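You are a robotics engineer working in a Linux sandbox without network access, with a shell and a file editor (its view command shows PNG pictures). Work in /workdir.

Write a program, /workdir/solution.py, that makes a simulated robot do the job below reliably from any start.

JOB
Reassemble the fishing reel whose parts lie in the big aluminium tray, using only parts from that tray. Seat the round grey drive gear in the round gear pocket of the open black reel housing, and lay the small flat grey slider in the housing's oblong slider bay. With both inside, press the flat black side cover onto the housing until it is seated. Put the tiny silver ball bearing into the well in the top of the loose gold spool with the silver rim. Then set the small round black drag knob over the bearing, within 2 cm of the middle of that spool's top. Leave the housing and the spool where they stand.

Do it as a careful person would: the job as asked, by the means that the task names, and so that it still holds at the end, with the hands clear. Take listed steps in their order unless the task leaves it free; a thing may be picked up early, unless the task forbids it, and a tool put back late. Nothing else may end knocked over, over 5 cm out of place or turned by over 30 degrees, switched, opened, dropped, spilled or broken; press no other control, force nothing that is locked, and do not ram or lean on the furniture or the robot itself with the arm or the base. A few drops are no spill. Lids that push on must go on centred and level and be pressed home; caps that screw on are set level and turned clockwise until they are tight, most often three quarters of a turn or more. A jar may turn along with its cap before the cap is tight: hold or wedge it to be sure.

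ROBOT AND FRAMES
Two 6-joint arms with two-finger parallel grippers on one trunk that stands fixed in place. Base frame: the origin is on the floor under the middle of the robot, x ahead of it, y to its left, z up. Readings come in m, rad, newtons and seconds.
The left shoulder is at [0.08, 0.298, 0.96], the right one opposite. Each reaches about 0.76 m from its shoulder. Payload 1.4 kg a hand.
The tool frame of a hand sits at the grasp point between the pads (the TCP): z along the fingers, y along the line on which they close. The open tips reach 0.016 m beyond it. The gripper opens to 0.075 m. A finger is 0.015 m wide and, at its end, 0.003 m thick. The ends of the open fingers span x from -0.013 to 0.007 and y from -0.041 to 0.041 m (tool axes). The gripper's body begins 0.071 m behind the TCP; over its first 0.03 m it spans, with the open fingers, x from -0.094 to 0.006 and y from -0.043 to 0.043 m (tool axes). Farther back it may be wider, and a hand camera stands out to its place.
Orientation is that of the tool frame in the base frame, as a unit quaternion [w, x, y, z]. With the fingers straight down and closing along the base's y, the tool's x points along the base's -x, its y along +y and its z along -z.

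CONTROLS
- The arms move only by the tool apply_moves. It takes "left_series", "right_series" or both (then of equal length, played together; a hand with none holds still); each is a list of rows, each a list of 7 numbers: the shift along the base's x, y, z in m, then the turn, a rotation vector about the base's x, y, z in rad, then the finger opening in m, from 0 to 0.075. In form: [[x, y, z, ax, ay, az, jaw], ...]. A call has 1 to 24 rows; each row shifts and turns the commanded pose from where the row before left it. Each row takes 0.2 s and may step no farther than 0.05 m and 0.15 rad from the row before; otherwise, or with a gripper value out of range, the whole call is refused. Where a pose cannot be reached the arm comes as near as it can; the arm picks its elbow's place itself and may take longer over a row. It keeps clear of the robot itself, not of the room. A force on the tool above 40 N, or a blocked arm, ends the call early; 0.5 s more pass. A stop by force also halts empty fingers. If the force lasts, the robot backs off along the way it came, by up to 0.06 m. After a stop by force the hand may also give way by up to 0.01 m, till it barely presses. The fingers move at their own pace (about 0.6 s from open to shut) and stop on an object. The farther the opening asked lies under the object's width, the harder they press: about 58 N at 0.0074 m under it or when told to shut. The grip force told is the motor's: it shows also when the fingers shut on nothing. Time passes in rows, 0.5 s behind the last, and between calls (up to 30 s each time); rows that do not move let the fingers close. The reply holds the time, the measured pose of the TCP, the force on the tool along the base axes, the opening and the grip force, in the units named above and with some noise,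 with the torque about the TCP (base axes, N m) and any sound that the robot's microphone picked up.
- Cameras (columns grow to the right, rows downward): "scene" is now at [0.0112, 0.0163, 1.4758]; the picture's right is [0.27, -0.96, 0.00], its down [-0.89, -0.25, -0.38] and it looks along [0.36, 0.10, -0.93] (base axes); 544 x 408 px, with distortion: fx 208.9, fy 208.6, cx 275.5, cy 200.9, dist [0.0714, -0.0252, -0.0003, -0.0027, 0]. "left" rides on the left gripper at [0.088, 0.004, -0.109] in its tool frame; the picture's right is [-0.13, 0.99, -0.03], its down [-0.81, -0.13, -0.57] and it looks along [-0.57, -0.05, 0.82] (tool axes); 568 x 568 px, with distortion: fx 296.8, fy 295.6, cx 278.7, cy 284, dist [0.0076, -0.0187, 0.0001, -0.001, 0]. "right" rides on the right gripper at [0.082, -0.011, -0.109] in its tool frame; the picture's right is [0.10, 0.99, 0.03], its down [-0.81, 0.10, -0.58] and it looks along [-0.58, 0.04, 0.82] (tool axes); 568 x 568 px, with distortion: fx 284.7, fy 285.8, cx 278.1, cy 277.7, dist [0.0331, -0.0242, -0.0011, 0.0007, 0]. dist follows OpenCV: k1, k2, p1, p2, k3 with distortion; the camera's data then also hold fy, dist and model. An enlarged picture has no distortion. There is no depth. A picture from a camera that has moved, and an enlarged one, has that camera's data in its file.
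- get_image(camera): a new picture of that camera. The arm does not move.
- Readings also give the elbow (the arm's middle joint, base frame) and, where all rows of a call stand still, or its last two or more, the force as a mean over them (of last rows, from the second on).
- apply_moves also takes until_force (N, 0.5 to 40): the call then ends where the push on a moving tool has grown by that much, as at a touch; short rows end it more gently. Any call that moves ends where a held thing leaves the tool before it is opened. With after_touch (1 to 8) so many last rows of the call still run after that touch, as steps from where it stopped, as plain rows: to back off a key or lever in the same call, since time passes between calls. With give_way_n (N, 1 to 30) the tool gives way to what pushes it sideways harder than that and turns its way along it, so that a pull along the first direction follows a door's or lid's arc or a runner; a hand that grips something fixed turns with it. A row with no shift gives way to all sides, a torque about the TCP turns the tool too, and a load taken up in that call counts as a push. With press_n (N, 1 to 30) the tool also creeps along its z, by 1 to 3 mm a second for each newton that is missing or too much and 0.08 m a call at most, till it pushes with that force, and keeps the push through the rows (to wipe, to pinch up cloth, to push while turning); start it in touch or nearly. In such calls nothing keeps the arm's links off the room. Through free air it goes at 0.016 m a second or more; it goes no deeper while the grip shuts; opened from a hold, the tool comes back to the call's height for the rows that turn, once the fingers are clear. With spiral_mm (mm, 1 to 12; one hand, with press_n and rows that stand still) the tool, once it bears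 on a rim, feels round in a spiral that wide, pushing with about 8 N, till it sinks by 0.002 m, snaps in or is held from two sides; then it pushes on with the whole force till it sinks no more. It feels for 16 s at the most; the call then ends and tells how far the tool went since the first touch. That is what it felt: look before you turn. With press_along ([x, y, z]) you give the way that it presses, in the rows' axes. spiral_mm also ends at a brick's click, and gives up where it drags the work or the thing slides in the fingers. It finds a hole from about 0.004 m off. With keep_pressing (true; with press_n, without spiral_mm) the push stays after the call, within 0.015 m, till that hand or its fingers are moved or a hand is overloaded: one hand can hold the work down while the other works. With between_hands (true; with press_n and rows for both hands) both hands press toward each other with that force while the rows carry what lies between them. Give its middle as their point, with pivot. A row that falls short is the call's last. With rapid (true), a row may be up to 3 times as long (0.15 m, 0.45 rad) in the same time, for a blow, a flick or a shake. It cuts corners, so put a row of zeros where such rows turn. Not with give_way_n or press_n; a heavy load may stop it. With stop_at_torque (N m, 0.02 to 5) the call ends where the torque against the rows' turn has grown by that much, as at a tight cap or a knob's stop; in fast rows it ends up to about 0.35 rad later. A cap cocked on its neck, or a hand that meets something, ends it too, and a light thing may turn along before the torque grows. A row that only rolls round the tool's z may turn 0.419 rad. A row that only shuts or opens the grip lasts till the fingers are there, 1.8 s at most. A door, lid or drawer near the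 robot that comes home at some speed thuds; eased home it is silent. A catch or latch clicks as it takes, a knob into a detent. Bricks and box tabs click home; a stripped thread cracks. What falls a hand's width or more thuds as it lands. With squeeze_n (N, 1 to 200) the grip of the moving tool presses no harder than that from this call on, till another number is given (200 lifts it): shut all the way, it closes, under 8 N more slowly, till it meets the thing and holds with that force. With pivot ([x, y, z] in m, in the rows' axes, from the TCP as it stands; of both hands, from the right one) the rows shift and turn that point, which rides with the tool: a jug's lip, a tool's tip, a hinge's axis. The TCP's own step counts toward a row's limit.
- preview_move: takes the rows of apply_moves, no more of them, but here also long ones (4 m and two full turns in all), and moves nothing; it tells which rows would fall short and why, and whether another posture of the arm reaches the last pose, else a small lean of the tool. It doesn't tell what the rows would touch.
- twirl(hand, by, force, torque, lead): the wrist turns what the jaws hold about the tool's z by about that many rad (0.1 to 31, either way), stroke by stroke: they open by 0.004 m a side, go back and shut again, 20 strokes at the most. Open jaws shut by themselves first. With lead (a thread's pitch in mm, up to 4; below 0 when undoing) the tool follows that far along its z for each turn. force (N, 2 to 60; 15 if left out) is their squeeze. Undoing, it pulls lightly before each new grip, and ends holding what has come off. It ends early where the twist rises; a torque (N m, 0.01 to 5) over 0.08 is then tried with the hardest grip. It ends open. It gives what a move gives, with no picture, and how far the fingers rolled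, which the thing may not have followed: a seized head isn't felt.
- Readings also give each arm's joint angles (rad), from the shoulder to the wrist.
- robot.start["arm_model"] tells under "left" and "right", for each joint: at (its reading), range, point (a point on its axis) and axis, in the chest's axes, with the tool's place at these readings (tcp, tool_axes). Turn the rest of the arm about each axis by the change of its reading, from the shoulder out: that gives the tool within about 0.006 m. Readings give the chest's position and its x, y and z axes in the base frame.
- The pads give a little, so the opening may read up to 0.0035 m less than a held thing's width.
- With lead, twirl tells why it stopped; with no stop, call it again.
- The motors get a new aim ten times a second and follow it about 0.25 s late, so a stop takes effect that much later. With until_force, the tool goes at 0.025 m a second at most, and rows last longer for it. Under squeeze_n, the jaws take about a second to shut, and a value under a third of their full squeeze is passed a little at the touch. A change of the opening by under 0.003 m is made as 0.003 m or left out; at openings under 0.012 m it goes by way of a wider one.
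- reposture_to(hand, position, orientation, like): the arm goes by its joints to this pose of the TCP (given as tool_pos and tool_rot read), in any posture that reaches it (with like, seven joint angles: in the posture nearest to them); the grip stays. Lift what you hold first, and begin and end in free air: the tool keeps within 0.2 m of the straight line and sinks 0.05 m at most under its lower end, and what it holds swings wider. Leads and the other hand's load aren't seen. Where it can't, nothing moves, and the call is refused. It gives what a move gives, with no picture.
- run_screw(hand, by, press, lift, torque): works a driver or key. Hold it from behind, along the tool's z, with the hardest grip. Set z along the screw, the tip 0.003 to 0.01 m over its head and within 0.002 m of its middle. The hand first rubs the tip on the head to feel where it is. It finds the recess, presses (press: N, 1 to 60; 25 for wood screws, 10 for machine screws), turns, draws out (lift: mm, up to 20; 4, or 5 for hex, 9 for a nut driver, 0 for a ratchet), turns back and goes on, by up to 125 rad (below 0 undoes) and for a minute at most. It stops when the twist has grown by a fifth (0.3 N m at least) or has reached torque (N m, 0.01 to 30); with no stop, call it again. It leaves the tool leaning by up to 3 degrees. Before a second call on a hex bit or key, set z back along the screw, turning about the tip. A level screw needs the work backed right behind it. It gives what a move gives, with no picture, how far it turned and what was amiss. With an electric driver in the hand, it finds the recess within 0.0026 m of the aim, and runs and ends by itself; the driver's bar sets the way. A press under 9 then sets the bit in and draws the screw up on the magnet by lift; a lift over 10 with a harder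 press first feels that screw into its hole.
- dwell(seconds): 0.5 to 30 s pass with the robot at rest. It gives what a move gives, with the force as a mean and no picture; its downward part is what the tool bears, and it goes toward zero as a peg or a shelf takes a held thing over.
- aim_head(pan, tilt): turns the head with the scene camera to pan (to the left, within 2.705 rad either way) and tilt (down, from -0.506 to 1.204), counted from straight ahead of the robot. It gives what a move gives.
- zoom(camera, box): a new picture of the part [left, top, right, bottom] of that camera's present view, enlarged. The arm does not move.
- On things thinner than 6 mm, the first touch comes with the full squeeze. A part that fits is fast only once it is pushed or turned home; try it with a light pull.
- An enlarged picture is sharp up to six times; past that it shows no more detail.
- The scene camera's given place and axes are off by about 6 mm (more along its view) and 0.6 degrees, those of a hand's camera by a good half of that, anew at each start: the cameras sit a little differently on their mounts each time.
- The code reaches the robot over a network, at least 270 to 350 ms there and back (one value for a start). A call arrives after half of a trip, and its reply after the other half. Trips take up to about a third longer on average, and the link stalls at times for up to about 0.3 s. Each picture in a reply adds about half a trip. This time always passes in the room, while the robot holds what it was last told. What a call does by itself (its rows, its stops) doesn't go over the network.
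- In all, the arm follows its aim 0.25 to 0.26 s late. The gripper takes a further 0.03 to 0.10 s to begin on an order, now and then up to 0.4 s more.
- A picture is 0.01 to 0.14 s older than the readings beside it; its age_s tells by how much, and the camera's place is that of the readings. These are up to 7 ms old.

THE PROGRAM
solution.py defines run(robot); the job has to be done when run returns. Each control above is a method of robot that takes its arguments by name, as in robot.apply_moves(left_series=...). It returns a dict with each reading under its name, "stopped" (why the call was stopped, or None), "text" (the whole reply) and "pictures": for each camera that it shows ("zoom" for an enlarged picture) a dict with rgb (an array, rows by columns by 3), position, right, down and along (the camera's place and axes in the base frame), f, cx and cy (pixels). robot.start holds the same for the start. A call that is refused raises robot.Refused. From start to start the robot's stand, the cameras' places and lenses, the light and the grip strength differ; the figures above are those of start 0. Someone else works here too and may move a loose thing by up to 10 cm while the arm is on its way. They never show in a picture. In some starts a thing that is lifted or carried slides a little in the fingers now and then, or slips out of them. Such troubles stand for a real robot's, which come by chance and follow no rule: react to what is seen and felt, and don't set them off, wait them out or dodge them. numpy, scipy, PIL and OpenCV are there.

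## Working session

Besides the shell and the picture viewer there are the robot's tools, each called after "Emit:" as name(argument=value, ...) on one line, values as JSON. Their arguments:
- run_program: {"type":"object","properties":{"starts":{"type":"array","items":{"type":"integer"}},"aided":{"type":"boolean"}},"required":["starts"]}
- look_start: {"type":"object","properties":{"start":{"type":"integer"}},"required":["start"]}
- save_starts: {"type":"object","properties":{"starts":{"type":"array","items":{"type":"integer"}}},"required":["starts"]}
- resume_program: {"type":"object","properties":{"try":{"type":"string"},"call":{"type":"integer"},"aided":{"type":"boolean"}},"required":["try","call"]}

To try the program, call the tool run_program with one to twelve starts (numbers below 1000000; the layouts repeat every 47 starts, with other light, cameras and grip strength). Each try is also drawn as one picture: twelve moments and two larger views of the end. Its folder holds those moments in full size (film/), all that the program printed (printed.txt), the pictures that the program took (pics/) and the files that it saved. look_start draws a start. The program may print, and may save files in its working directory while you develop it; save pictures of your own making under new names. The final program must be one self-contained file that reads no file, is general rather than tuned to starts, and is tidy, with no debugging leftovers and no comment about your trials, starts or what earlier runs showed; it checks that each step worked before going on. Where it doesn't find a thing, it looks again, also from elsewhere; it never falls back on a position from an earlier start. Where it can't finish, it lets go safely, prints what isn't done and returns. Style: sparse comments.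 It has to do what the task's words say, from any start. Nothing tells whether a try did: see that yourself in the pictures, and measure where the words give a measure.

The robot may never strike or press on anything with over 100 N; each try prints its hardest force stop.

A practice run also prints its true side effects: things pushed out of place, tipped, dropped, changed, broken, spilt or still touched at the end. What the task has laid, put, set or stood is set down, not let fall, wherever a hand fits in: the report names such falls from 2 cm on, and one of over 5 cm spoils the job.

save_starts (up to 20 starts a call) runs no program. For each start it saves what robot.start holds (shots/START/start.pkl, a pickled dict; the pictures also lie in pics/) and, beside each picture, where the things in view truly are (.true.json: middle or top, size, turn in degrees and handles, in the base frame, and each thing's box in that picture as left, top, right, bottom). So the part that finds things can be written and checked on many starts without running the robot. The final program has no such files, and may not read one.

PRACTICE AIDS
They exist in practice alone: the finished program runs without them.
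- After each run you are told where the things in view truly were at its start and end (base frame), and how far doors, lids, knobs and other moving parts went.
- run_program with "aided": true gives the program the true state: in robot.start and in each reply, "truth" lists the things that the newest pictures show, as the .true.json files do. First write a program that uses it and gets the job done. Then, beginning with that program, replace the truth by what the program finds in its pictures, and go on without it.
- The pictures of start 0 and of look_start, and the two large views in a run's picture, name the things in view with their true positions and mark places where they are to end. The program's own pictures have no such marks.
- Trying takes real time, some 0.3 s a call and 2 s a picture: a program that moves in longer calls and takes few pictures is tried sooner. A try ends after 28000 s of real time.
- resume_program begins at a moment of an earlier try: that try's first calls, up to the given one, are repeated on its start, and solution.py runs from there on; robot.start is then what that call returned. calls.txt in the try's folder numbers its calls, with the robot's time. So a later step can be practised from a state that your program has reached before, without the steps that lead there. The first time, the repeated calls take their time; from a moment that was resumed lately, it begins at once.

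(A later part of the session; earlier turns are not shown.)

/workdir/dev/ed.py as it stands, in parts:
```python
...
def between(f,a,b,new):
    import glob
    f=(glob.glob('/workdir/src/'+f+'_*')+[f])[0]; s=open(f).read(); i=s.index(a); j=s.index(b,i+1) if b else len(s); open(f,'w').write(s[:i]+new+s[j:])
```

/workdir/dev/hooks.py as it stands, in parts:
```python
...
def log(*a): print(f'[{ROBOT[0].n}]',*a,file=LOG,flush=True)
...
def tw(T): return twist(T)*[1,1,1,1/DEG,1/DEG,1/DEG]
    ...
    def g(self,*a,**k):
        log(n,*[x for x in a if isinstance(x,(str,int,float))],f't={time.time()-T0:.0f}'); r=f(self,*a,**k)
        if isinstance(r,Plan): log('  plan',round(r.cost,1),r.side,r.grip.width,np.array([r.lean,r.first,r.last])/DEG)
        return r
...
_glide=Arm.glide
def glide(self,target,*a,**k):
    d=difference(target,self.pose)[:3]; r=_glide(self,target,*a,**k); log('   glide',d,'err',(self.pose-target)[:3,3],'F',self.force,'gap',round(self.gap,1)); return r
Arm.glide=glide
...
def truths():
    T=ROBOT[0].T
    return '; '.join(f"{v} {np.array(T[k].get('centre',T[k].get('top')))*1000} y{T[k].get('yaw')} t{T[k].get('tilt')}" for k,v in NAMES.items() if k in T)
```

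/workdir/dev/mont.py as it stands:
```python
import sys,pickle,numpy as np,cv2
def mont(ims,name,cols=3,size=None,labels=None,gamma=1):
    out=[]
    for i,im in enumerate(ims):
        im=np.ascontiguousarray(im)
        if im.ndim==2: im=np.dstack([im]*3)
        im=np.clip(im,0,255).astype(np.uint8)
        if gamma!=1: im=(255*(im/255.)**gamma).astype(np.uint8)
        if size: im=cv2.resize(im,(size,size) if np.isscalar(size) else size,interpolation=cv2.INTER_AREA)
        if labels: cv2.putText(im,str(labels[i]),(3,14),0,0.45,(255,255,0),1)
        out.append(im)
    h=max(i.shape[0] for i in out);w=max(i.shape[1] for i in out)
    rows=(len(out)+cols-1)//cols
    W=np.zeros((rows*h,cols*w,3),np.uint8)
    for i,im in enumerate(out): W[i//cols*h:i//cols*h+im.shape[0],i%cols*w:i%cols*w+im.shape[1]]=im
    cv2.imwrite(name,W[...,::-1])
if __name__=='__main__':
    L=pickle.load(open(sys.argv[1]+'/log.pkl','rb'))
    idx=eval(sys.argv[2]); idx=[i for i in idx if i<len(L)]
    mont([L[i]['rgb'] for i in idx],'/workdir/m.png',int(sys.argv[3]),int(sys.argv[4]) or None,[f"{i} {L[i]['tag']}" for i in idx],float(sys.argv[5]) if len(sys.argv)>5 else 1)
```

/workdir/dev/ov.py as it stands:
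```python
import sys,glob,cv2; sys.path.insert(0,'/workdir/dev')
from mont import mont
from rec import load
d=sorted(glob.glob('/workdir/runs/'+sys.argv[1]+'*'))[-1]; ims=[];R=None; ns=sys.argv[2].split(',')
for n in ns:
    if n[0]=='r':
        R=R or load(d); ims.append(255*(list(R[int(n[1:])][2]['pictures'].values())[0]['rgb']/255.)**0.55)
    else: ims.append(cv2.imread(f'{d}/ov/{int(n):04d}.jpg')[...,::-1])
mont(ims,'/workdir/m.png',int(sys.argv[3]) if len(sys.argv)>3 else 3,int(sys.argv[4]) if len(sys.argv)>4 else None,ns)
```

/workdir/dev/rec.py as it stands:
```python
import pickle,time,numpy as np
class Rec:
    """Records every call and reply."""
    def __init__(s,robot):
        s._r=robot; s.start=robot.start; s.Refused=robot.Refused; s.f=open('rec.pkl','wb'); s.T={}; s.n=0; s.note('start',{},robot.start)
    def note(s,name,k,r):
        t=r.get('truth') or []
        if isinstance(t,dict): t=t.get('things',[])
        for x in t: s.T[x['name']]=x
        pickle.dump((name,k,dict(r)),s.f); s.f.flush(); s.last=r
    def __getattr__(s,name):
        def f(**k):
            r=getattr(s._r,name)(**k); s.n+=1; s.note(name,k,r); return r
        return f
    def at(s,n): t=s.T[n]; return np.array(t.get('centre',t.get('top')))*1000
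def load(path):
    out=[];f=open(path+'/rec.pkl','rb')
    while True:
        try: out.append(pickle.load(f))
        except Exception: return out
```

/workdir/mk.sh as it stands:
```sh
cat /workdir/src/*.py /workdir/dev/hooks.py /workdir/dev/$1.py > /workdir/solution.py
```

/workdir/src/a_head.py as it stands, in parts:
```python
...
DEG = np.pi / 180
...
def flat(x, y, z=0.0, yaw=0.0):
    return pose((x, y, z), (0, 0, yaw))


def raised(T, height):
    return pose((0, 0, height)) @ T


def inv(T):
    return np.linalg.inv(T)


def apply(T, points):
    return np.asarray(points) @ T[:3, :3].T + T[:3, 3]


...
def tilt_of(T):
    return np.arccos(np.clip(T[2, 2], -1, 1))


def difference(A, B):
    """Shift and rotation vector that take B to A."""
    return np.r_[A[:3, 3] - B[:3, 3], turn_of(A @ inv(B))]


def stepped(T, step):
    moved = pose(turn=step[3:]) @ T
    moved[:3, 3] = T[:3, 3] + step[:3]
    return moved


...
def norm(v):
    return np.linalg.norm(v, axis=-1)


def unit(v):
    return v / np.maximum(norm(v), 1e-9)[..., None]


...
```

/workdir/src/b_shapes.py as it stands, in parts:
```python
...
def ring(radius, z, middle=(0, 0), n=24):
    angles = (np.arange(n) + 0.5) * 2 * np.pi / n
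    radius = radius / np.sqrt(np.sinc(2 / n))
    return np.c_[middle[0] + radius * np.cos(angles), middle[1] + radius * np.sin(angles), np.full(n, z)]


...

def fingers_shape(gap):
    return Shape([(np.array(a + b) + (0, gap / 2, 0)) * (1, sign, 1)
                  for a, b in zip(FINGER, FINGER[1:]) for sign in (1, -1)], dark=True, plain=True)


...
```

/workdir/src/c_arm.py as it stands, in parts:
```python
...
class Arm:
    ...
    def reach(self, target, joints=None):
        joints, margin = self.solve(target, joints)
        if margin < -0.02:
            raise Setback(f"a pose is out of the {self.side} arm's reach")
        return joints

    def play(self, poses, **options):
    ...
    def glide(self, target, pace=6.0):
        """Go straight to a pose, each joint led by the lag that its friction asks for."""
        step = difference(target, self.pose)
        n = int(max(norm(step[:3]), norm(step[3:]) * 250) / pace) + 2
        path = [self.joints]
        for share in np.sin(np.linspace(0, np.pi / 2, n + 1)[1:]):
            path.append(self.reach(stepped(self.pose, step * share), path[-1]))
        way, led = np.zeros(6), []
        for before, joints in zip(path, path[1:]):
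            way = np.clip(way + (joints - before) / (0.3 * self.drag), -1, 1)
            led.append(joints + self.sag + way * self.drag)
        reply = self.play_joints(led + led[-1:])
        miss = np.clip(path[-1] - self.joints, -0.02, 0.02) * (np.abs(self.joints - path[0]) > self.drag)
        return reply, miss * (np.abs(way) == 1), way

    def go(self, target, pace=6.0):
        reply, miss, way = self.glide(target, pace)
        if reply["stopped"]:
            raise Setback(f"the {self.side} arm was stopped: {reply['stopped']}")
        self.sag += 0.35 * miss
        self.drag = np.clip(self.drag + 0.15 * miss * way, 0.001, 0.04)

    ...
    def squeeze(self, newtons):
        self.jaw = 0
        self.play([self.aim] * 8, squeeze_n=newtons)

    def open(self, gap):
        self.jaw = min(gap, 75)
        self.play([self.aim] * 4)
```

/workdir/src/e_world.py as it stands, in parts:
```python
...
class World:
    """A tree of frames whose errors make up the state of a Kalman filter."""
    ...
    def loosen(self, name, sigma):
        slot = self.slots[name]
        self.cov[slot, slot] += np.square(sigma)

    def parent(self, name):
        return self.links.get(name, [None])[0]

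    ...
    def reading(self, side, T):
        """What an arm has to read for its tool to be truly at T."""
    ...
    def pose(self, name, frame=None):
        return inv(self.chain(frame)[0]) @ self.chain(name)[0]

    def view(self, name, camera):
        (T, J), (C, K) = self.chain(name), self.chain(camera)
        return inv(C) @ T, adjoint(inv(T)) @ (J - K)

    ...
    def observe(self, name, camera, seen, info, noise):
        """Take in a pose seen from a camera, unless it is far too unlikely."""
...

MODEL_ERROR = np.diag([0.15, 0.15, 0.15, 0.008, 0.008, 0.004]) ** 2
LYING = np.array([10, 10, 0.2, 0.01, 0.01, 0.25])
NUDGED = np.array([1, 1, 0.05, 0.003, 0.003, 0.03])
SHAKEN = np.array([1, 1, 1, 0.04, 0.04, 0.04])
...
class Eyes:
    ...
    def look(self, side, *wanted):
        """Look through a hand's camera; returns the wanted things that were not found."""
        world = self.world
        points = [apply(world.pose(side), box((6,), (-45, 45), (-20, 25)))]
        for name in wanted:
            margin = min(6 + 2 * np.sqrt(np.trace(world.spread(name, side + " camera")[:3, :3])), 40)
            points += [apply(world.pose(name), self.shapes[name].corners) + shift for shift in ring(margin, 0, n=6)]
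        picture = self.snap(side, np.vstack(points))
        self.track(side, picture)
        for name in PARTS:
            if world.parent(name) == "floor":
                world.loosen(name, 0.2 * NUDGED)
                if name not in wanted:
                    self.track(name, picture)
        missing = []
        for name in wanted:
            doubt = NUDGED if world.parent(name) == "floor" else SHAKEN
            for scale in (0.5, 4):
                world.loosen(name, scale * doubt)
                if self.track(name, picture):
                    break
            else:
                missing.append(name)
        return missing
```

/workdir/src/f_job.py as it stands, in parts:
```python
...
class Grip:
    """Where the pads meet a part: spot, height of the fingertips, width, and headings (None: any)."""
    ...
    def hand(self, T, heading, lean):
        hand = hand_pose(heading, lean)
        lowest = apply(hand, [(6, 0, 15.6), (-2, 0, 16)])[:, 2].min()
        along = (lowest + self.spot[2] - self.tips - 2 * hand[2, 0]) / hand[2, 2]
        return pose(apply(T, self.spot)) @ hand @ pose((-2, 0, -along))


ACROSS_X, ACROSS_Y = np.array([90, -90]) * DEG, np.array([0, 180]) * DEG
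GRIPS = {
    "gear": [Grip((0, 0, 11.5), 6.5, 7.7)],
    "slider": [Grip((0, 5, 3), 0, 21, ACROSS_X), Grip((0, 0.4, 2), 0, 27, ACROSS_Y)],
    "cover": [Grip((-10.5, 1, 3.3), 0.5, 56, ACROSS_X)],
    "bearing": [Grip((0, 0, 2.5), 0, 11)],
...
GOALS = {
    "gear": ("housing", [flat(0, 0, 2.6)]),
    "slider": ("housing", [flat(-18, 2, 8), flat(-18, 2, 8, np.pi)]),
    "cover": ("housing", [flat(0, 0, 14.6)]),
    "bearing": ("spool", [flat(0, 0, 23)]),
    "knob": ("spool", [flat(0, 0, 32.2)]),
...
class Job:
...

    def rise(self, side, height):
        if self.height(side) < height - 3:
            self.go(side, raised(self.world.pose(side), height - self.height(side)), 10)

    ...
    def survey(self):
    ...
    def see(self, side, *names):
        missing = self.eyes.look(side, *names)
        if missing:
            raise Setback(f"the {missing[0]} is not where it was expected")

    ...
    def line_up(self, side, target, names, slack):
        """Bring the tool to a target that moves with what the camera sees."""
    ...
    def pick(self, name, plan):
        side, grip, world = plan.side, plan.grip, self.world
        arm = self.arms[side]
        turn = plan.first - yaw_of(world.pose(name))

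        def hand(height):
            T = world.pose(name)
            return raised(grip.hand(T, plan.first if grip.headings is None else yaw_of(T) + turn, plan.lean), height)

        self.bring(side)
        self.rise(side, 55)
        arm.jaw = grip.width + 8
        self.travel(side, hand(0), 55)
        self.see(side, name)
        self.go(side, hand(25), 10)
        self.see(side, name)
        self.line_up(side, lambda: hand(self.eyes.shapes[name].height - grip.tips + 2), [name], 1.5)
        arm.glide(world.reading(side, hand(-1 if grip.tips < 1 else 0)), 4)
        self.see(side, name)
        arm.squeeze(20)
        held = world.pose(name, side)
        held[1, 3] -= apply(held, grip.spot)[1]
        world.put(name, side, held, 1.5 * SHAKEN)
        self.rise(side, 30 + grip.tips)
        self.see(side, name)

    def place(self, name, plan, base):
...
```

View /workdir/m.png

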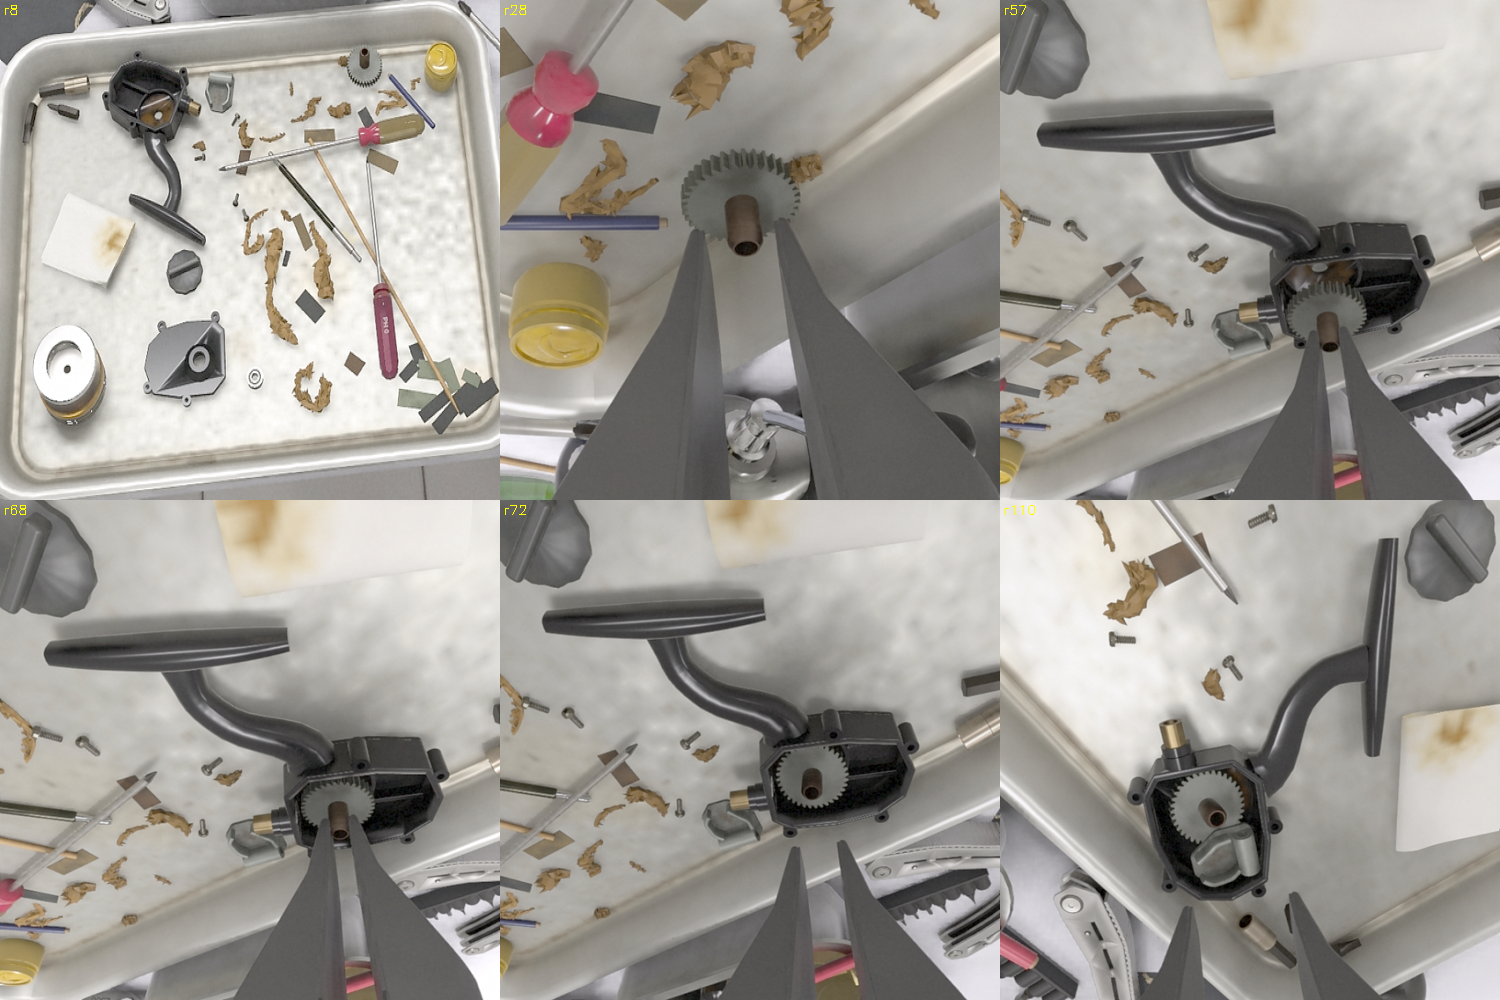

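```bash
cd /workdir && cat > /tmp/e1.py <<'EOF'
import sys; sys.path.insert(0,'/workdir')
from dev.ed import *
sub('e','''    def parent(self, name):''','''    def attach(self, name, parent):
        """Hang a frame from another parent, keeping what is known of it."""
        T, J = self.view(name, parent)
        slot, change = self.slots[name], np.eye(len(self.state))
        change[slot] = J
        self.links[name], self.state[slot], self.cov = (parent, T), 0, change @ self.cov @ change.T

    def parent(self, name):''')
sub('e','''

MODEL_ERROR = np''','''
    def touch(self, name, points, frame, height, sigma=0.3):
        """Take in that the lowest of a thing's points is at a height in another frame."""
        T = self.pose(name, frame)
        point = min(points, key=lambda point: apply(T, point)[2])
        row = np.r_[T[2, :3], np.cross(point, T[2, :3])] / sigma
        return self.observe(name, frame, raised(T, height - apply(T, point)[2]), np.outer(row, row), 0)


MODEL_ERROR = np''')
sub('e','''            for scale in (0.5, 4):''','''            for scale in (0.1, 1, 4):''')
sub('b','''def fingers_shape''','''TIPS = np.array([(6, 0, 15.6), (-2, 0, 16)])


def fingers_shape''')
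sub('b',''']]


TIPS''',''']]
TIPS''')
sub('f','[(6, 0, 15.6), (-2, 0, 16)]','TIPS')
sub('f','"gear": [Grip((0, 0, 11.5), 6.5, 7.7)]','"gear": [Grip((0, 0, 9), 4.4, 7.7)]')
sub('f','Grip((-10.5, 1, 3.3), 0.5, 56, ACROSS_X)','Grip((-10.5, 1, 3.3), 0, 56, ACROSS_X)')
between('f','        arm.glide(world.reading(side, hand(-1 if','        self.rise(side, 30 + grip.tips)','''        arm.glide(world.reading(side, hand(-5)), 4)
        self.see(side, name)
        world.touch(side, np.vstack([TIPS + (0, y, 0) for y in (arm.gap / 2, -arm.gap / 2)]), name, grip.tips + 0.3)
        arm.squeeze(20)
        world.attach(name, side)
        world.links[name][1][1, 3] -= apply(world.pose(name, side), grip.spot)[1]
        world.loosen(name, [1.5, 1.5, 0.2, 0.03, 0.03, 0.1])
        self.see(side, name)
''')
EOF
python3 /tmp/e1.py
cat >> dev/hooks.py <<'EOF'
_touch=World.touch
def touch(self,name,points,frame,height,*a,**k):
    z=apply(self.pose(name,frame),points)[:,2].min(); ok=_touch(self,name,points,frame,height,*a,**k); log(f'   touch {name} on {frame}: was {z-height:.1f} chi {self.surprise:.0f}',ok); return ok
World.touch=touch
EOF
cat > dev/t_spiral.py <<'EOF'
def rel():
    T=ROBOT[0].T; p=T['gear pocket']; g=T['main drive gear']
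    H=flat(*np.array(p['top'])*1000,p['yaw']*DEG); return f"true gear {apply(inv(H),np.array(g['centre'])*1000)} tilt {g['tilt']} housing {H[:3,3]} {p['yaw']}"
def run(robot):
    robot=ROBOT[0]=Rec(robot); j=Job(robot); w=j.world
    j.survey(); log(truths())
    name='gear'; base,seats=GOALS[name]
    plan=j.plan(name,w.pose(name),[w.pose(base)@s for s in seats]); side=plan.side; arm=j.arms[side]
    if not np.isfinite(plan.cost): return
    seat=inv(w.pose(base))@plan.goal
    j.pick(name,plan); hand=j.place(name,plan._replace(goal=w.pose(base)@seat),base)
    log('HOVER',tw(w.pose(name,base)),rel())
    j.line_up(side,lambda:hand(8),[base,name],0.8); log('LOW',tw(w.pose(name,base)),rel())
    arm.glide(w.reading(side,hand(0)),3); j.eyes.look(side,base,name); log('DOWN',tw(w.pose(name,base)),rel())
    aim=arm.aim; p0=arm.pose
    r=arm.play([arm.aim]*3,press_n=8,spiral_mm=4,press_along=[0,0,-1]); log('SPIRAL',r['text'][:900],(arm.pose-p0)[:3,3])
    j.eyes.look(side,base,name); log('SPIRALLED',tw(w.pose(name,base)),rel())
    arm.open(arm.gap+6); w.attach(name,base); w.loosen(name,1.5*SHAKEN); j.eyes.look(side,base,name); log('OPEN',tw(w.pose(name,base)),rel())
    j.rise(side,50); j.eyes.look(side,base,name); log('UP',tw(w.pose(name,base)),rel())
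EOF
sh mk.sh t_spiral
```

```text
(no output)
```

Emit:
run_program(starts=[0], aided=true)

```text
start 0: the program ran to its end; ended at 87 s after 41 calls; force stops 0; side effects: none; picture: runs/018_start0/film.png
truly, at the start (base frame, m): main drive gear middle [0.505, -0.013, 0.774], turned 64.0 degrees; gear pocket top [0.474, 0.145, 0.768], turned -111.0 degrees; oscillation slider middle [0.489, 0.099, 0.769], turned -97.0 degrees; slider bay top [0.481, 0.161, 0.773], turned -111.0 degrees; open reel housing middle [0.451, 0.138, 0.774], turned -111.0 degrees; large ball bearing middle [0.312, 0.066, 0.767], turned -108.0 degrees; gold spool well top [0.31, 0.19, 0.788], turned -85.0 degrees; loose drag knob middle [0.374, 0.118, 0.77], turned -159.0 degrees; gold spool middle [0.31, 0.19, 0.781], turned -85.0 degrees; green handled pliers handle middle [0.365, -0.287, 0.768], turned to 0.0 degrees (shut 0.0, open 32.0); green handled pliers middle [0.374, -0.276, 0.768], turned 180.0 degrees; fresh tissue middle [0.499, -0.433, 0.802], its own corners [[0.548, -0.378, 0.803], [0.428, -0.412, 0.805], [0.45, -0.487, 0.79], [0.57, -0.454, 0.793]], 100% lying open; small blue pliers handle middle [0.386, -0.246, 0.767], turned to -0.0 degrees (shut 0.0, open 32.0); striped tissue pack middle [0.496, -0.403, 0.781]; small blue pliers middle [0.396, -0.237, 0.767], turned 173.0 degrees; claw hammer middle [0.455, -0.316, 0.774], turned -153.0 degrees
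truly, at the end (base frame, m): main drive gear middle [0.467, 0.145, 0.779], turned 77.0 degrees; gear pocket top [0.466, 0.146, 0.768], turned -114.0 degrees; oscillation slider middle [0.49, 0.099, 0.769], turned -98.0 degrees; slider bay top [0.475, 0.162, 0.773], turned -114.0 degrees; open reel housing middle [0.443, 0.14, 0.774], turned -114.0 degrees; large ball bearing middle [0.313, 0.066, 0.767], turned -108.0 degrees; gold spool well top [0.311, 0.19, 0.788], turned -85.0 degrees; loose drag knob middle [0.37, 0.12, 0.77], turned -160.0 degrees; gold spool middle [0.311, 0.19, 0.781], turned -86.0 degrees; greasy tissue shred middle [0.454, 0.112, 0.767], turned -107.0 degrees; cover screw middle [0.446, 0.111, 0.767], turned -84.0 degrees; large cross screwdriver bit middle [0.477, 0.218, 0.769], turned -16.0 degrees; cover screw middle [0.47, 0.086, 0.767], turned -36.0 degrees; folded used tissue middle [0.393, 0.19, 0.768], its own corners [[0.385, 0.223, 0.766], [0.382, 0.222, 0.766], [0.382, 0.222, 0.766], [0.385, 0.222, 0.767]], 28% lying open; greasy tissue shred middle [0.461, 0.079, 0.768], turned -154.0 degrees; bit extension middle [0.492, 0.218, 0.77], turned -83.0 degrees
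truly, parts that move: green handled pliers handle turns from 0 (shut) to 32 (open) degrees: 0 at the start, 0 to 0 on the way, 0 at the end; small blue pliers handle turns from 0 (shut) to 32 (open) degrees: -0 at the start, -0 to -0 on the way, -0 at the end; yellow lined reel crank turns from 0 (shut) to 360 (open) degrees: 0 at the start, 0 to 0 on the way, 0 at the end; blue banded reel crank turns from 0 (shut) to 360 (open) degrees: 0 at the start, 0 to 0 on the way, 0 at the end
```

```bash
cd /workdir && grep -v -E '^\[[0-9]+\]    (cover|knob|spool|bearing|slider)' runs/018_start0/log.txt | tail -n +12 | cut -c1-1000; ls runs/018_start0/ov | tr '\n' ' '
```

```text
[13]    glide [  96.8 -163.   -14.5] err [-0.1  0.3  0.8] F [-5.8  5.1 -0.2] gap 15.5
[14]    left ok sc 0.38 sh 0.37 chi 1 d [-0.1  0.1  0.1  0.2  0.3 -0.1]
[14]    gear ok sc 0.69 sh 1.00 chi 3 d [ 6.1  1.4  0.8 -0.7  0.3  0.6]
[15]    glide [  7.8   3.3 -25.4] err [-1.4  0.7 -2.7] F [ 2.7 -0.9  1.3] gap 15.5
[16]    left ok sc 0.51 sh 0.42 chi 1 d [-0.1  0.   0.1  0.1  0.3  0.3]
[16]    gear ok sc 0.69 sh 1.00 chi 5 d [-2.4  0.  -2.2 -0.4  0.4  0.1]
[16] line_up left 1.5 t=34
[17]    glide [ -2.4  -3.5 -10.4] err [-0.5  0.2 -0.8] F [-5.7  4.7  0.9] gap 15.5
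[18]    left ok sc 0.57 sh 0.42 chi 0 d [-0.1  0.   0.1  0.1  0.2 -0. ]
[18]    gear ok sc 0.68 sh 1.00 chi 3 d [-1.9  0.2 -0.3 -0.3  0.   0.5]
[19]    glide [ -0.6  -0.8 -19.1] err [-1.1 -1.6  9. ] F [-3.2  2.2  3.4] gap 15.2
[20]    left ok sc 0.63 sh 0.43 chi 2 d [ 0.3  0.  -0.2  0.1 -0.1 -0.3]
[20]    gear ok sc 0.63 sh 0.86 chi 4 d [-0.4  1.9 -0.2 -0.3  0.4  0.3]
[20]    touch left on gear: was 4.3 chi 34 True
[22]    left ok sc 0.70 sh 0.33 chi 0 d [-0.   0.  -0.   0.1 -0.   0.1]
[22]    gear ok sc 0.70 sh 0.86 chi 2 d [ 0.6 -0.4 -1.6 -0.3 -0.1 -0.6]
[23]    glide [-1.   0.7 31.4] err [ 0.8  0.5 -0.5] F [ 5.2 -2.9 -2.3] gap 6.7
[24]    left ok sc 0.48 sh 0.33 chi 1 d [ 0.   0.  -0.1  0.1  0.3  0.2]
[24]    gear ok sc 0.70 sh 0.86 chi 1 d [ 1.2 -1.  -1.3  0.3 -0.  -0.3]
[24] place gear housing t=81
[25]    glide [-29.8 166.   -4.5] err [1.1 1.  1.8] F [-3.4  0.2 -0.8] gap 6.7
[26]    left ok sc 0.60 sh 0.33 chi 0 d [ 0.  -0.  -0.   0.1 -0.1  0.2]
[26]    housing ok sc 0.89 sh 0.91 chi 1 d [ 0.4 -0.5  0.4  0.1  0.  -0.1]
[26]    gear ok sc 0.51 sh 0.89 chi 1 d [ 0.3 -0.3 -0.6 -0.2  0.1  0.1]
[26] line_up left 0.8 t=87
[27]    glide [ 0.4 -6.2 -9.4] err [ 1.  -0.   3.8] F [0.5 0.5 2.2] gap 6.7
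[28]    glide [-1.   0.2 -3.9] err [-0.4  0.4  0.2] F [-2.9 -0.1  0.4] gap 6.7
[29]    glide [ 0.6  0.1 -0.2] err [-0.6 -0.3  0.5] F [-2.4  1.4 -1.2] gap 6.7
[30]    left ok sc 0.65 sh 0.33 chi 0 d [-0.   0.  -0.   0.1 -0.1  0.2]
[30]    housing ok sc 0.86 sh 0.93 chi 0 d [ 0.1 -0.1  0.1  0.3  0.  -0. ]
[30]    gear ok sc 0.49 sh 0.88 chi 0 d [ 0.3 -0.3 -0.4 -0.2 -0.2 -0.1]
[30] HOVER [  0.5   0.7  22.8  -0.1  -0.3 127.4] true gear [ 1.2  2.6 27. ] tilt 1 housing [474. 145. 768.] -111.0
[30] line_up left 0.8 t=95
[31]    glide [ -0.1   0.3 -12.4] err [ 1.1 -0.4  1.8] F [-1.  -0.1  1.8] gap 6.7
[32]    glide [-1.1  0.3 -1.8] err [-0.4  0.3 -0. ] F [-1.9  1.5  0.9] gap 6.7
[33]    left ok sc 0.42 sh 0.33 chi 0 d [-0.   0.  -0.   0.1 -0.   0.2]
[33]    housing ok sc 0.89 sh 0.94 chi 0 d [-0.  -0.1  0.   0.2 -0.1 -0. ]
[33]    gear ok sc 0.67 sh 0.66 chi 0 d [ 0.4 -0.3 -0.4  0.1 -0.3 -0.1]
[33] LOW [ -0.1   0.3  11.    0.2   0.1 127.4] true gear [ 0.2  2.2 15. ] tilt 1 housing [474. 145. 768.] -111.0
[34]    glide [ 0.5  1.6 -8.5] err [0.2 0.1 5.8] F [-2.   1.2  3.3] gap 6.7
[35]    left ok sc 0.36 sh 0.34 chi 0 d [-0.  -0.  -0.   0.1 -0.1  0.2]
[35]    housing ok sc 0.89 sh 0.93 chi 1 d [ 0.1  0.  -0.2  0.2 -0.1  0.1]
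[35]    gear ok sc 0.62 sh 0.64 chi 0 d [ 0.4 -0.2 -0.3  0.1 -0.1 -0. ]
[35] DOWN [ -0.2   0.9   9.1   0.2   0.1 127.2] true gear [ 0.2  2.2 13. ] tilt 1 housing [474. 145. 768.] -111.0
[36] SPIRAL clock: 80.9
left_tool_pos: [0.4775, 0.1406, 0.7962]
left_tool_rot: [0.204, 0.134, 0.968, -0.051]
left_wrist_force: [0.4, -0.8, 12.3]
left_mean force: [-1.82, -0.13, 10.5]
left_wrist_torque: [0.21, 0.08, 0.05]
left_finger_gap: 0.0067
left_grasp_force: 31.0
left_joint angles: [0.353, 0.641, 0.0, 1.752, 0.328, 1.559, 0.08]
left_elbow: [0.227, 0.2389, 1.172]
right_tool_pos: [0.2951, -0.3431, 1.0065]
right_tool_rot: [-0.008, 0.09, 0.996, -0.001]
right_wrist_force: [-0.3, 0.6, -2.3]
right_mean force: [-0.52, -0.65, -2.05]
right_wrist_torque: [-0.03, -0.01, -0.04]
right_finger_gap: 0.075
right_grasp_force: 0.2
right_joint angles: [-0.18, 0.059, 0.0, 1.663, 1.435, 1.574, 0.0]
right_elbow: [0.095, -0.306, 1.2239]
left joints allow a turn about the tool's z of: [2.094, -1.92]
the left tool went since the first touch: [0.0005, 0.0004, -0.0004]
chest position: [-0.0001, 0.0, 0.9601]
chest axes: [[1. [-0.8  0.7 -1.1]
[37]    left ok sc 0.37 sh 0.34 chi 0 d [-0.   0.  -0.   0.1 -0.1  0.2]
[37]    housing ok sc 0.87 sh 0.94 chi 0 d [-0.   0.3 -0.1  0.1 -0.1 -0. ]
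[37]    gear ok sc 0.62 sh 0.62 chi 1 d [ 0.4 -0.1 -0.3  0.3 -0.4  0.1]
[37] SPIRALLED [ -0.5   2.7   8.5   2.9  -6.2 126.5] true gear [-0.2  3.2 13. ] tilt 6 housing [475. 145. 768.] -112.0
[39]    left ok sc 0.38 sh 0.37 chi 0 d [-0.  -0.  -0.1  0.1 -0.2 -0.1]
[39]    housing ok sc 0.86 sh 0.94 chi 0 d [-0.2  0.  -0.1  0.1 -0.1  0.1]
[39]    gear ok sc 0.64 sh 0.61 chi 9 d [ 2.2  0.7 -0.4 -1.5 -9.4  1.2]
[39] OPEN [ -1.4   3.    7.6  11.8 -12.7 126.2] true gear [-0.2  3.2 11. ] tilt 15 housing [475. 145. 768.] -112.0
[40]    glide [-1.1  0.4 38.8] err [-23.8   8.6 -30.1] F [ 2.8 -0.9 -2.6] gap 12.7
[41]    left NO sc 0.34 sh 0.39 chi -1 d [-0.1 -0.  -0.1  0.1 -0.3 -0.1]
[41]    housing NO sc 0.47 sh 0.90 chi -1 d [ 0.2 -1.4  0.6  1.5  0.9 -0.7]
[41]    housing ok sc 0.83 sh 0.91 chi 31 d [ 0.8 -3.9  2.5  0.5  0.7 -1.7]
[41]    gear ok sc 0.64 sh 0.52 chi 15 d [-1.  -0.6 -0.5  1.6  0.1  1.6]
[41] UP [ -0.9   2.9   7.1  12.1 -12.1 126.8] true gear [ 0.5  1.3 11. ] tilt 12 housing [466. 146. 768.] -114.0
0007.jpg 0008.jpg 0011.jpg 0012.jpg 0014.jpg 0016.jpg 0018.jpg 0020.jpg 0022.jpg 0024.jpg 0026.jpg 0030.jpg 0033.jpg 0035.jpg 0037.jpg 0039.jpg 0041.jpg 
```

```bash
cd /workdir && python3 dev/ov.py 018 18,20,22,r20,r22,33 3 500; python3 - <<'EOF'
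import sys; sys.path.insert(0,'/workdir')
from dev.core import *
R=load('/workdir/runs/018_start0')
print(R[36][2]['text'][850:], R[36][2]['stopped'])
for i in (17,19,21,23,34,36,38,40):
    r=R[i][2]; print(i,r['clock'],r['left_tool_pos'],r['left_wrist_force'],r['left_joint angles'],r['left_grasp_force'],[ (t['centre'],t['tilt']) for t in r.get('truth',[]) if 'drive gear' in t['name']])
EOF
```

```text
 position: [-0.0001, 0.0, 0.9601]
chest axes: [[1.0, 0.0, 0.0002], [0.0, 1.0, 0.0001], [-0.0002, -0.0001, 1.0]]
head pan, tilt: [-0.002, 1.052] None
17 36.9 [0.5053, -0.021, 0.8044] [-5.7, 4.7, 0.9] [0.616, 1.173, 0.0, 0.7, 0.949, 1.567, 0.094] 0.0 [([0.505, -0.013, 0.774], 0)]
19 40.0 [0.5039, -0.0233, 0.7943] [-3.2, 2.2, 3.4] [0.62, 1.185, 0.0, 0.719, 0.922, 1.562, 0.096] 0.1 [([0.505, -0.013, 0.774], 0)]
21 43.6 [0.505, -0.0247, 0.7915] [-1.5, 0.4, 1.7] [0.62, 1.183, 0.0, 0.733, 0.899, 1.56, 0.096] 31.3 [([0.504, -0.016, 0.774], 0)]
23 46.5 [0.5052, -0.0235, 0.8226] [5.2, -2.9, -2.3] [0.618, 1.164, 0.0, 0.646, 1.004, 1.562, 0.094] 31.8 [([0.502, -0.015, 0.803], 0)]
34 62.7 [0.478, 0.14, 0.7968] [-2.0, 1.2, 3.3] [0.356, 0.705, 0.0, 1.614, 0.494, 1.571, 0.093] 31.5 [([0.476, 0.144, 0.781], 1)]
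36 80.9 [0.4775, 0.1406, 0.7962] [0.4, -0.8, 12.3] [0.353, 0.641, 0.0, 1.752, 0.328, 1.559, 0.08] 31.0 [([0.478, 0.144, 0.781], 6)]
38 83.6 [0.4768, 0.1394, 0.7954] [0.3, -0.1, 11.9] [0.354, 0.639, 0.0, 1.758, 0.319, 1.555, 0.079] 0.0 [([0.478, 0.144, 0.779], 15)]
40 86.6 [0.4521, 0.1483, 0.8043] [2.8, -0.9, -2.6] [0.356, 0.6, 0.0, 1.761, 0.45, 1.557, 0.08] 0.1 [([0.467, 0.145, 0.779], 12)]
```

View /workdir/m.png

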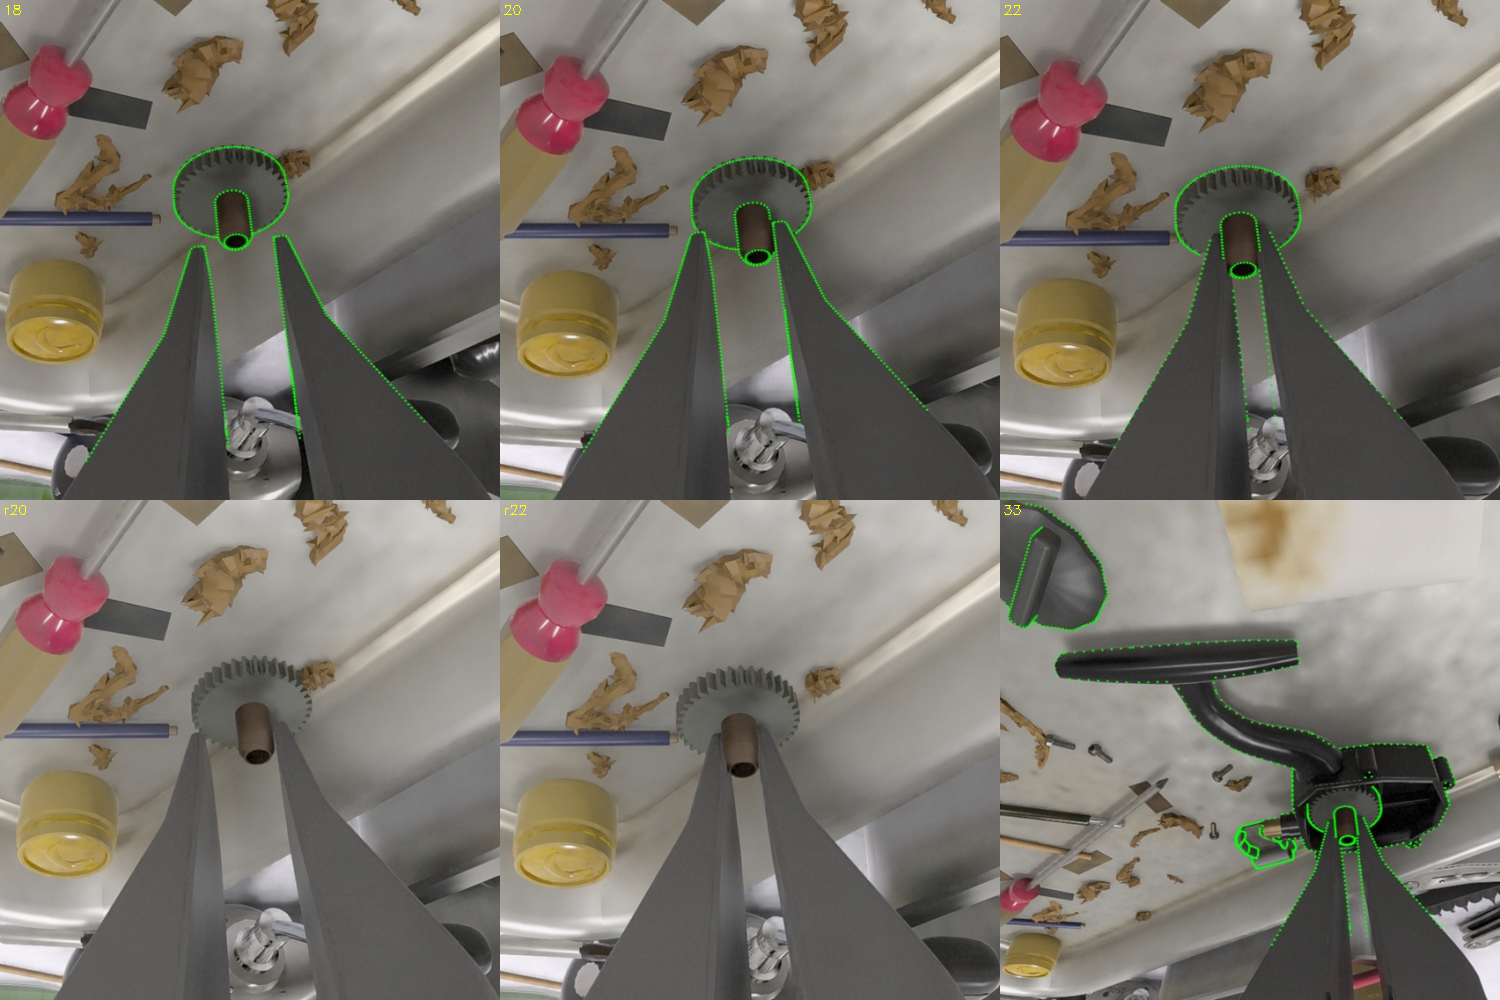

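```bash
cd /workdir && cat > /tmp/e1.py <<'EOF'
import sys; sys.path.insert(0,'/workdir')
from dev.ed import *
between('f','        world.touch(side, np.vstack','        arm.squeeze(20)','')
sub('f','[1.5, 1.5, 0.2, 0.03, 0.03, 0.1]','[1.5, 1.5, 0.5, 0.03, 0.03, 0.1]')
sub('f','hand(-5)), 4)','hand(-2)), 4)')
between('c','    def glide(','        way, led =','''    def glide(self, targets, pace=6.0):
        """Go straight from pose to pose, each joint led by the lag that its friction asks for."""
        path = [self.joints]
        for start, target in zip([self.pose] + targets, targets):
            step = difference(target, start)
            n = int(max(norm(step[:3]), norm(step[3:]) * 250) / pace) + 2
            for share in np.sin(np.linspace(0, np.pi / 2, n + 1)[1:]):
                path.append(self.reach(stepped(start, step * share), path[-1]))
''')
sub('c','self.glide(target, pace)','self.glide([target], pace)')
sub('f','arm.glide(world.reading(side, hand(-2)), 4)','self.glide(side, hand(-2))')
sub('f','''    def rise(self''','''    def glide(self, side, *targets):
        self.arms[side].glide([self.world.reading(side, T) for T in targets], 3)

    def rise(self''')
sub('dev/hooks.py','''def glide(self,target,*a,**k):
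    d=difference(target,self.pose)[:3]; r=_glide(self,target,*a,**k)''','''def glide(self,targets,*a,**k):
    target=targets[-1]; d=difference(target,self.pose)[:3]; r=_glide(self,targets,*a,**k)''')
EOF
python3 /tmp/e1.py
cat > dev/t_ins.py <<'EOF'
def rel():
    T=ROBOT[0].T; p=T['gear pocket']; g=T['main drive gear']
    H=flat(*np.array(p['top'])*1000,p['yaw']*DEG); return f"true {apply(inv(H),np.array(g['centre'])*1000)} tilt {g['tilt']} housing {H[:3,3]} {p['yaw']}"
def run(robot):
    robot=ROBOT[0]=Rec(robot); j=Job(robot); w=j.world
    j.survey(); log(truths())
    name='gear'; base,seats=GOALS[name]
    plan=j.plan(name,w.pose(name),[w.pose(base)@s for s in seats]); side=plan.side; arm=j.arms[side]
    if not np.isfinite(plan.cost): return
    seat=inv(w.pose(base))@plan.goal
    j.pick(name,plan); j.place(name,plan._replace(goal=w.pose(base)@seat),base)
    d=unit(np.array([0.5,-0.85,0]))
    def hand(xy,z,tilt=0):
        goal=w.pose(base)@pose((xy[0],xy[1],z),np.cross((0,0,1),d)*tilt*DEG)
        T=goal@w.pose(side,name)
        return goal@flat(0,0,0,plan.last-np.arctan2(-T[0,1],T[1,1]))@w.pose(side,name)
    def est():
        T=w.pose(name,base); return f'{T[:3,3]} mid {apply(T,(0,0,8.35))-(0,0,2.6)} tilt {tilt_of(T)/DEG:.0f}'
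    rng=np.random.default_rng(1)
    for i in range(10):
        e=np.r_[rng.uniform(-1.2,1.2,2),0]
        if i%2==0:
            j.line_up(side,lambda:hand(e+2*-d,12,10),[base,name],1.0); log('X tilt',e,'LOW',est(),rel())
            j.glide(side,hand(e-2*d,5.5,10),hand(e+1.5*d,3.5,10),hand(e,0.5,0))
        else:
            j.line_up(side,lambda:hand(e,11),[base,name],1.0); log('X level',e,'LOW',est(),rel())
            j.glide(side,hand(e,5),*[hand(e+p,4.5) for p in ring(1.2,0,n=6)],hand(e,0.5))
        j.eyes.look(side,base,name); log('X     DOWN',est(),rel(),arm.force)
        j.go(side,raised(w.pose(side),12-w.pose(name,base)[2,3]))
EOF
sh mk.sh t_ins
```

```text
(no output)
```

Emit:
run_program(starts=[0], aided=true)

```text
start 0: the program ran to its end; ended at 224 s after 122 calls; force stops 0; side effects: main gear is still touched; picture: runs/019_start0/film.png
truly, at the start (base frame, m): main drive gear middle [0.505, -0.013, 0.774], turned 64.0 degrees; gear pocket top [0.474, 0.145, 0.768], turned -111.0 degrees; oscillation slider middle [0.489, 0.099, 0.769], turned -97.0 degrees; slider bay top [0.481, 0.161, 0.773], turned -111.0 degrees; open reel housing middle [0.451, 0.138, 0.774], turned -111.0 degrees; large ball bearing middle [0.312, 0.066, 0.767], turned -108.0 degrees; gold spool well top [0.31, 0.19, 0.788], turned -85.0 degrees; loose drag knob middle [0.374, 0.118, 0.77], turned -159.0 degrees; gold spool middle [0.31, 0.19, 0.781], turned -85.0 degrees; green handled pliers handle middle [0.365, -0.287, 0.768], turned to 0.0 degrees (shut 0.0, open 32.0); green handled pliers middle [0.374, -0.276, 0.768], turned 180.0 degrees; fresh tissue middle [0.499, -0.433, 0.802], its own corners [[0.548, -0.378, 0.803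], [0.428, -0.412, 0.805], [0.45, -0.487, 0.79], [0.57, -0.454, 0.793]], 100% lying open; small blue pliers handle middle [0.386, -0.246, 0.767], turned to -0.0 degrees (shut 0.0, open 32.0); striped tissue pack middle [0.496, -0.403, 0.781]; small blue pliers middle [0.396, -0.237, 0.767], turned 173.0 degrees; claw hammer middle [0.455, -0.316, 0.774], turned -153.0 degrees
truly, at the end (base frame, m): main drive gear middle [0.474, 0.145, 0.783], turned 78.0 degrees; gear pocket top [0.473, 0.145, 0.768], turned -112.0 degrees; oscillation slider middle [0.489, 0.099, 0.769], turned -97.0 degrees; slider bay top [0.481, 0.161, 0.773], turned -112.0 degrees; open reel housing middle [0.45, 0.138, 0.774], turned -112.0 degrees; large ball bearing middle [0.313, 0.066, 0.767], turned -108.0 degrees; gold spool well top [0.31, 0.19, 0.788], turned -85.0 degrees; loose drag knob middle [0.374, 0.118, 0.77], turned -159.0 degrees; gold spool middle [0.31, 0.19, 0.781], turned -85.0 degrees; greasy tissue shred middle [0.453, 0.112, 0.767], turned -107.0 degrees; cover screw middle [0.445, 0.111, 0.767], turned -83.0 degrees; cover screw middle [0.47, 0.086, 0.767], turned -35.0 degrees; greasy tissue shred middle [0.46, 0.079, 0.768], turned -154.0 degrees; large cross screwdriver bit middle [0.477, 0.217, 0.769], turned -16.0 degrees; sandpaper strip middle [0.443, 0.079, 0.765], turned 168.0 degrees; bit extension middle [0.492, 0.218, 0.77], turned -83.0 degrees
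truly, parts that move: green handled pliers handle turns from 0 (shut) to 32 (open) degrees: 0 at the start, 0 to 0 on the way, 0 at the end; small blue pliers handle turns from 0 (shut) to 32 (open) degrees: -0 at the start, -0 to -0 on the way, -0 at the end; yellow lined reel crank turns from 0 (shut) to 360 (open) degrees: 0 at the start, 0 to 0 on the way, 0 at the end; blue banded reel crank turns from 0 (shut) to 360 (open) degrees: 0 at the start, 0 to 0 on the way, 0 at the end
```

```bash
cd /workdir && grep ' X ' runs/019_start0/log.txt
```

```text
[55] X tilt [0.  1.1 0. ] LOW [-1.1  3.4 10.4] mid [-0.4  2.2 16. ] tilt 10 true [ 0.2  2.2 16. ] tilt 11 housing [474. 145. 768.] -111.0
[57] X     DOWN [0.2 3.  7.5] mid [ 0.1  2.9 13.3] tilt 1 true [ 0.2  2.2 13. ] tilt 2 housing [474. 144. 768.] -112.0 [-3.   0.7  2.9]
[60] X level [-0.9  1.1  0. ] LOW [-1.6  0.9  9.1] mid [-1.6  0.9 14.9] tilt 0 true [-1.3  0.6 14. ] tilt 1 housing [474. 144. 768.] -112.0
[62] X     DOWN [-1.   3.6  7.5] mid [-1.   3.5 13.2] tilt 1 true [-1.1  2.8 13. ] tilt 2 housing [474. 144. 768.] -112.0 [-4.5  1.3  2.3]
[69] X tilt [-0.5 -0.2  0. ] LOW [-1.1  2.4 11.1] mid [-0.3  1.1 16.7] tilt 10 true [-0.4  0.9 16. ] tilt 11 housing [474. 144. 768.] -112.0
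[71] X     DOWN [-0.1  1.1  3.2] mid [-0.1  1.1  8.9] tilt 1 true [0.6 1.3 9. ] tilt 1 housing [474. 145. 768.] -111.0 [-3.3  0.4  0.7]
[74] X level [ 0.8 -0.2  0. ] LOW [ 0.7  0.3 10.4] mid [ 0.6  0.3 16.2] tilt 0 true [ 0.9  0.4 16. ] tilt 1 housing [474. 145. 768.] -111.0
[76] X     DOWN [0.7 0.4 3. ] mid [0.7 0.3 8.8] tilt 0 true [0.9 0.4 8. ] tilt 1 housing [473. 145. 768.] -111.0 [-3.7  1.5  1.8]
[81] X tilt [ 0.1 -1.1  0. ] LOW [-1.8  0.1 11.2] mid [-1.  -1.1 16.9] tilt 10 true [-0.9 -0.4 16. ] tilt 10 housing [473. 145. 768.] -111.0
[83] X     DOWN [ 0.6 -0.1  3.2] mid [ 0.6 -0.2  9. ] tilt 0 true [ 0.4 -0.9  8. ] tilt 1 housing [473. 144. 768.] -112.0 [-5.1  0.1  1.3]
[86] X level [0.6 0.1 0. ] LOW [ 0.3  1.  12. ] mid [ 0.3  0.9 17.8] tilt 0 true [-0.4  0.9 17. ] tilt 1 housing [472. 144. 768.] -112.0
[88] X     DOWN [0.3 2.1 6.4] mid [ 0.3  2.1 12.1] tilt 1 true [ 0.6  1.3 12. ] tilt 1 housing [473. 145. 768.] -112.0 [-3.1  1.7  3. ]
[95] X tilt [-0.4  0.7  0. ] LOW [-1.7  2.5 11.3] mid [-1.   1.2 16.9] tilt 10 true [-0.4  0.9 16. ] tilt 11 housing [473. 145. 768.] -112.0
[97] X     DOWN [-0.7  3.3  7.7] mid [-0.7  3.1 13.5] tilt 1 true [-1.1  2.8 13. ] tilt 1 housing [473. 144. 768.] -112.0 [-4.4  1.9  2.3]
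[102] X level [-0.5 -0.1  0. ] LOW [-0.2  0.   9.5] mid [-0.2  0.  15.3] tilt 0 true [ 0.  0. 15.] tilt 1 housing [473. 144. 768.] -112.0
[104] X     DOWN [-0.5  3.1  7.7] mid [-0.4  3.  13.5] tilt 1 true [-1.1  2.8 13. ] tilt 1 housing [473. 144. 768.] -112.0 [-3.   0.4  3.3]
[113] X tilt [-0.9 -0.2  0. ] LOW [-2.7  1.2 10.9] mid [-1.9  0.  16.5] tilt 10 true [-2.2  0.2 16. ] tilt 10 housing [473. 144. 768.] -112.0
[115] X     DOWN [-0.3  0.5  3.2] mid [-0.3  0.4  8.9] tilt 1 true [-0.4  0.9  8. ] tilt 1 housing [473. 144. 768.] -112.0 [-5.3  0.6  1.3]
[119] X level [-0.7 -0.6  0. ] LOW [-1.1 -0.7  9.6] mid [-1.  -0.7 15.4] tilt 0 true [-0.9 -0.4 15. ] tilt 0 housing [473. 145. 768.] -112.0
[121] X     DOWN [-0.6  3.8  7.7] mid [-0.6  3.6 13.5] tilt 1 true [-0.2  3.2 13. ] tilt 1 housing [473. 145. 768.] -112.0 [-0.7 -0.6  3.4]
```

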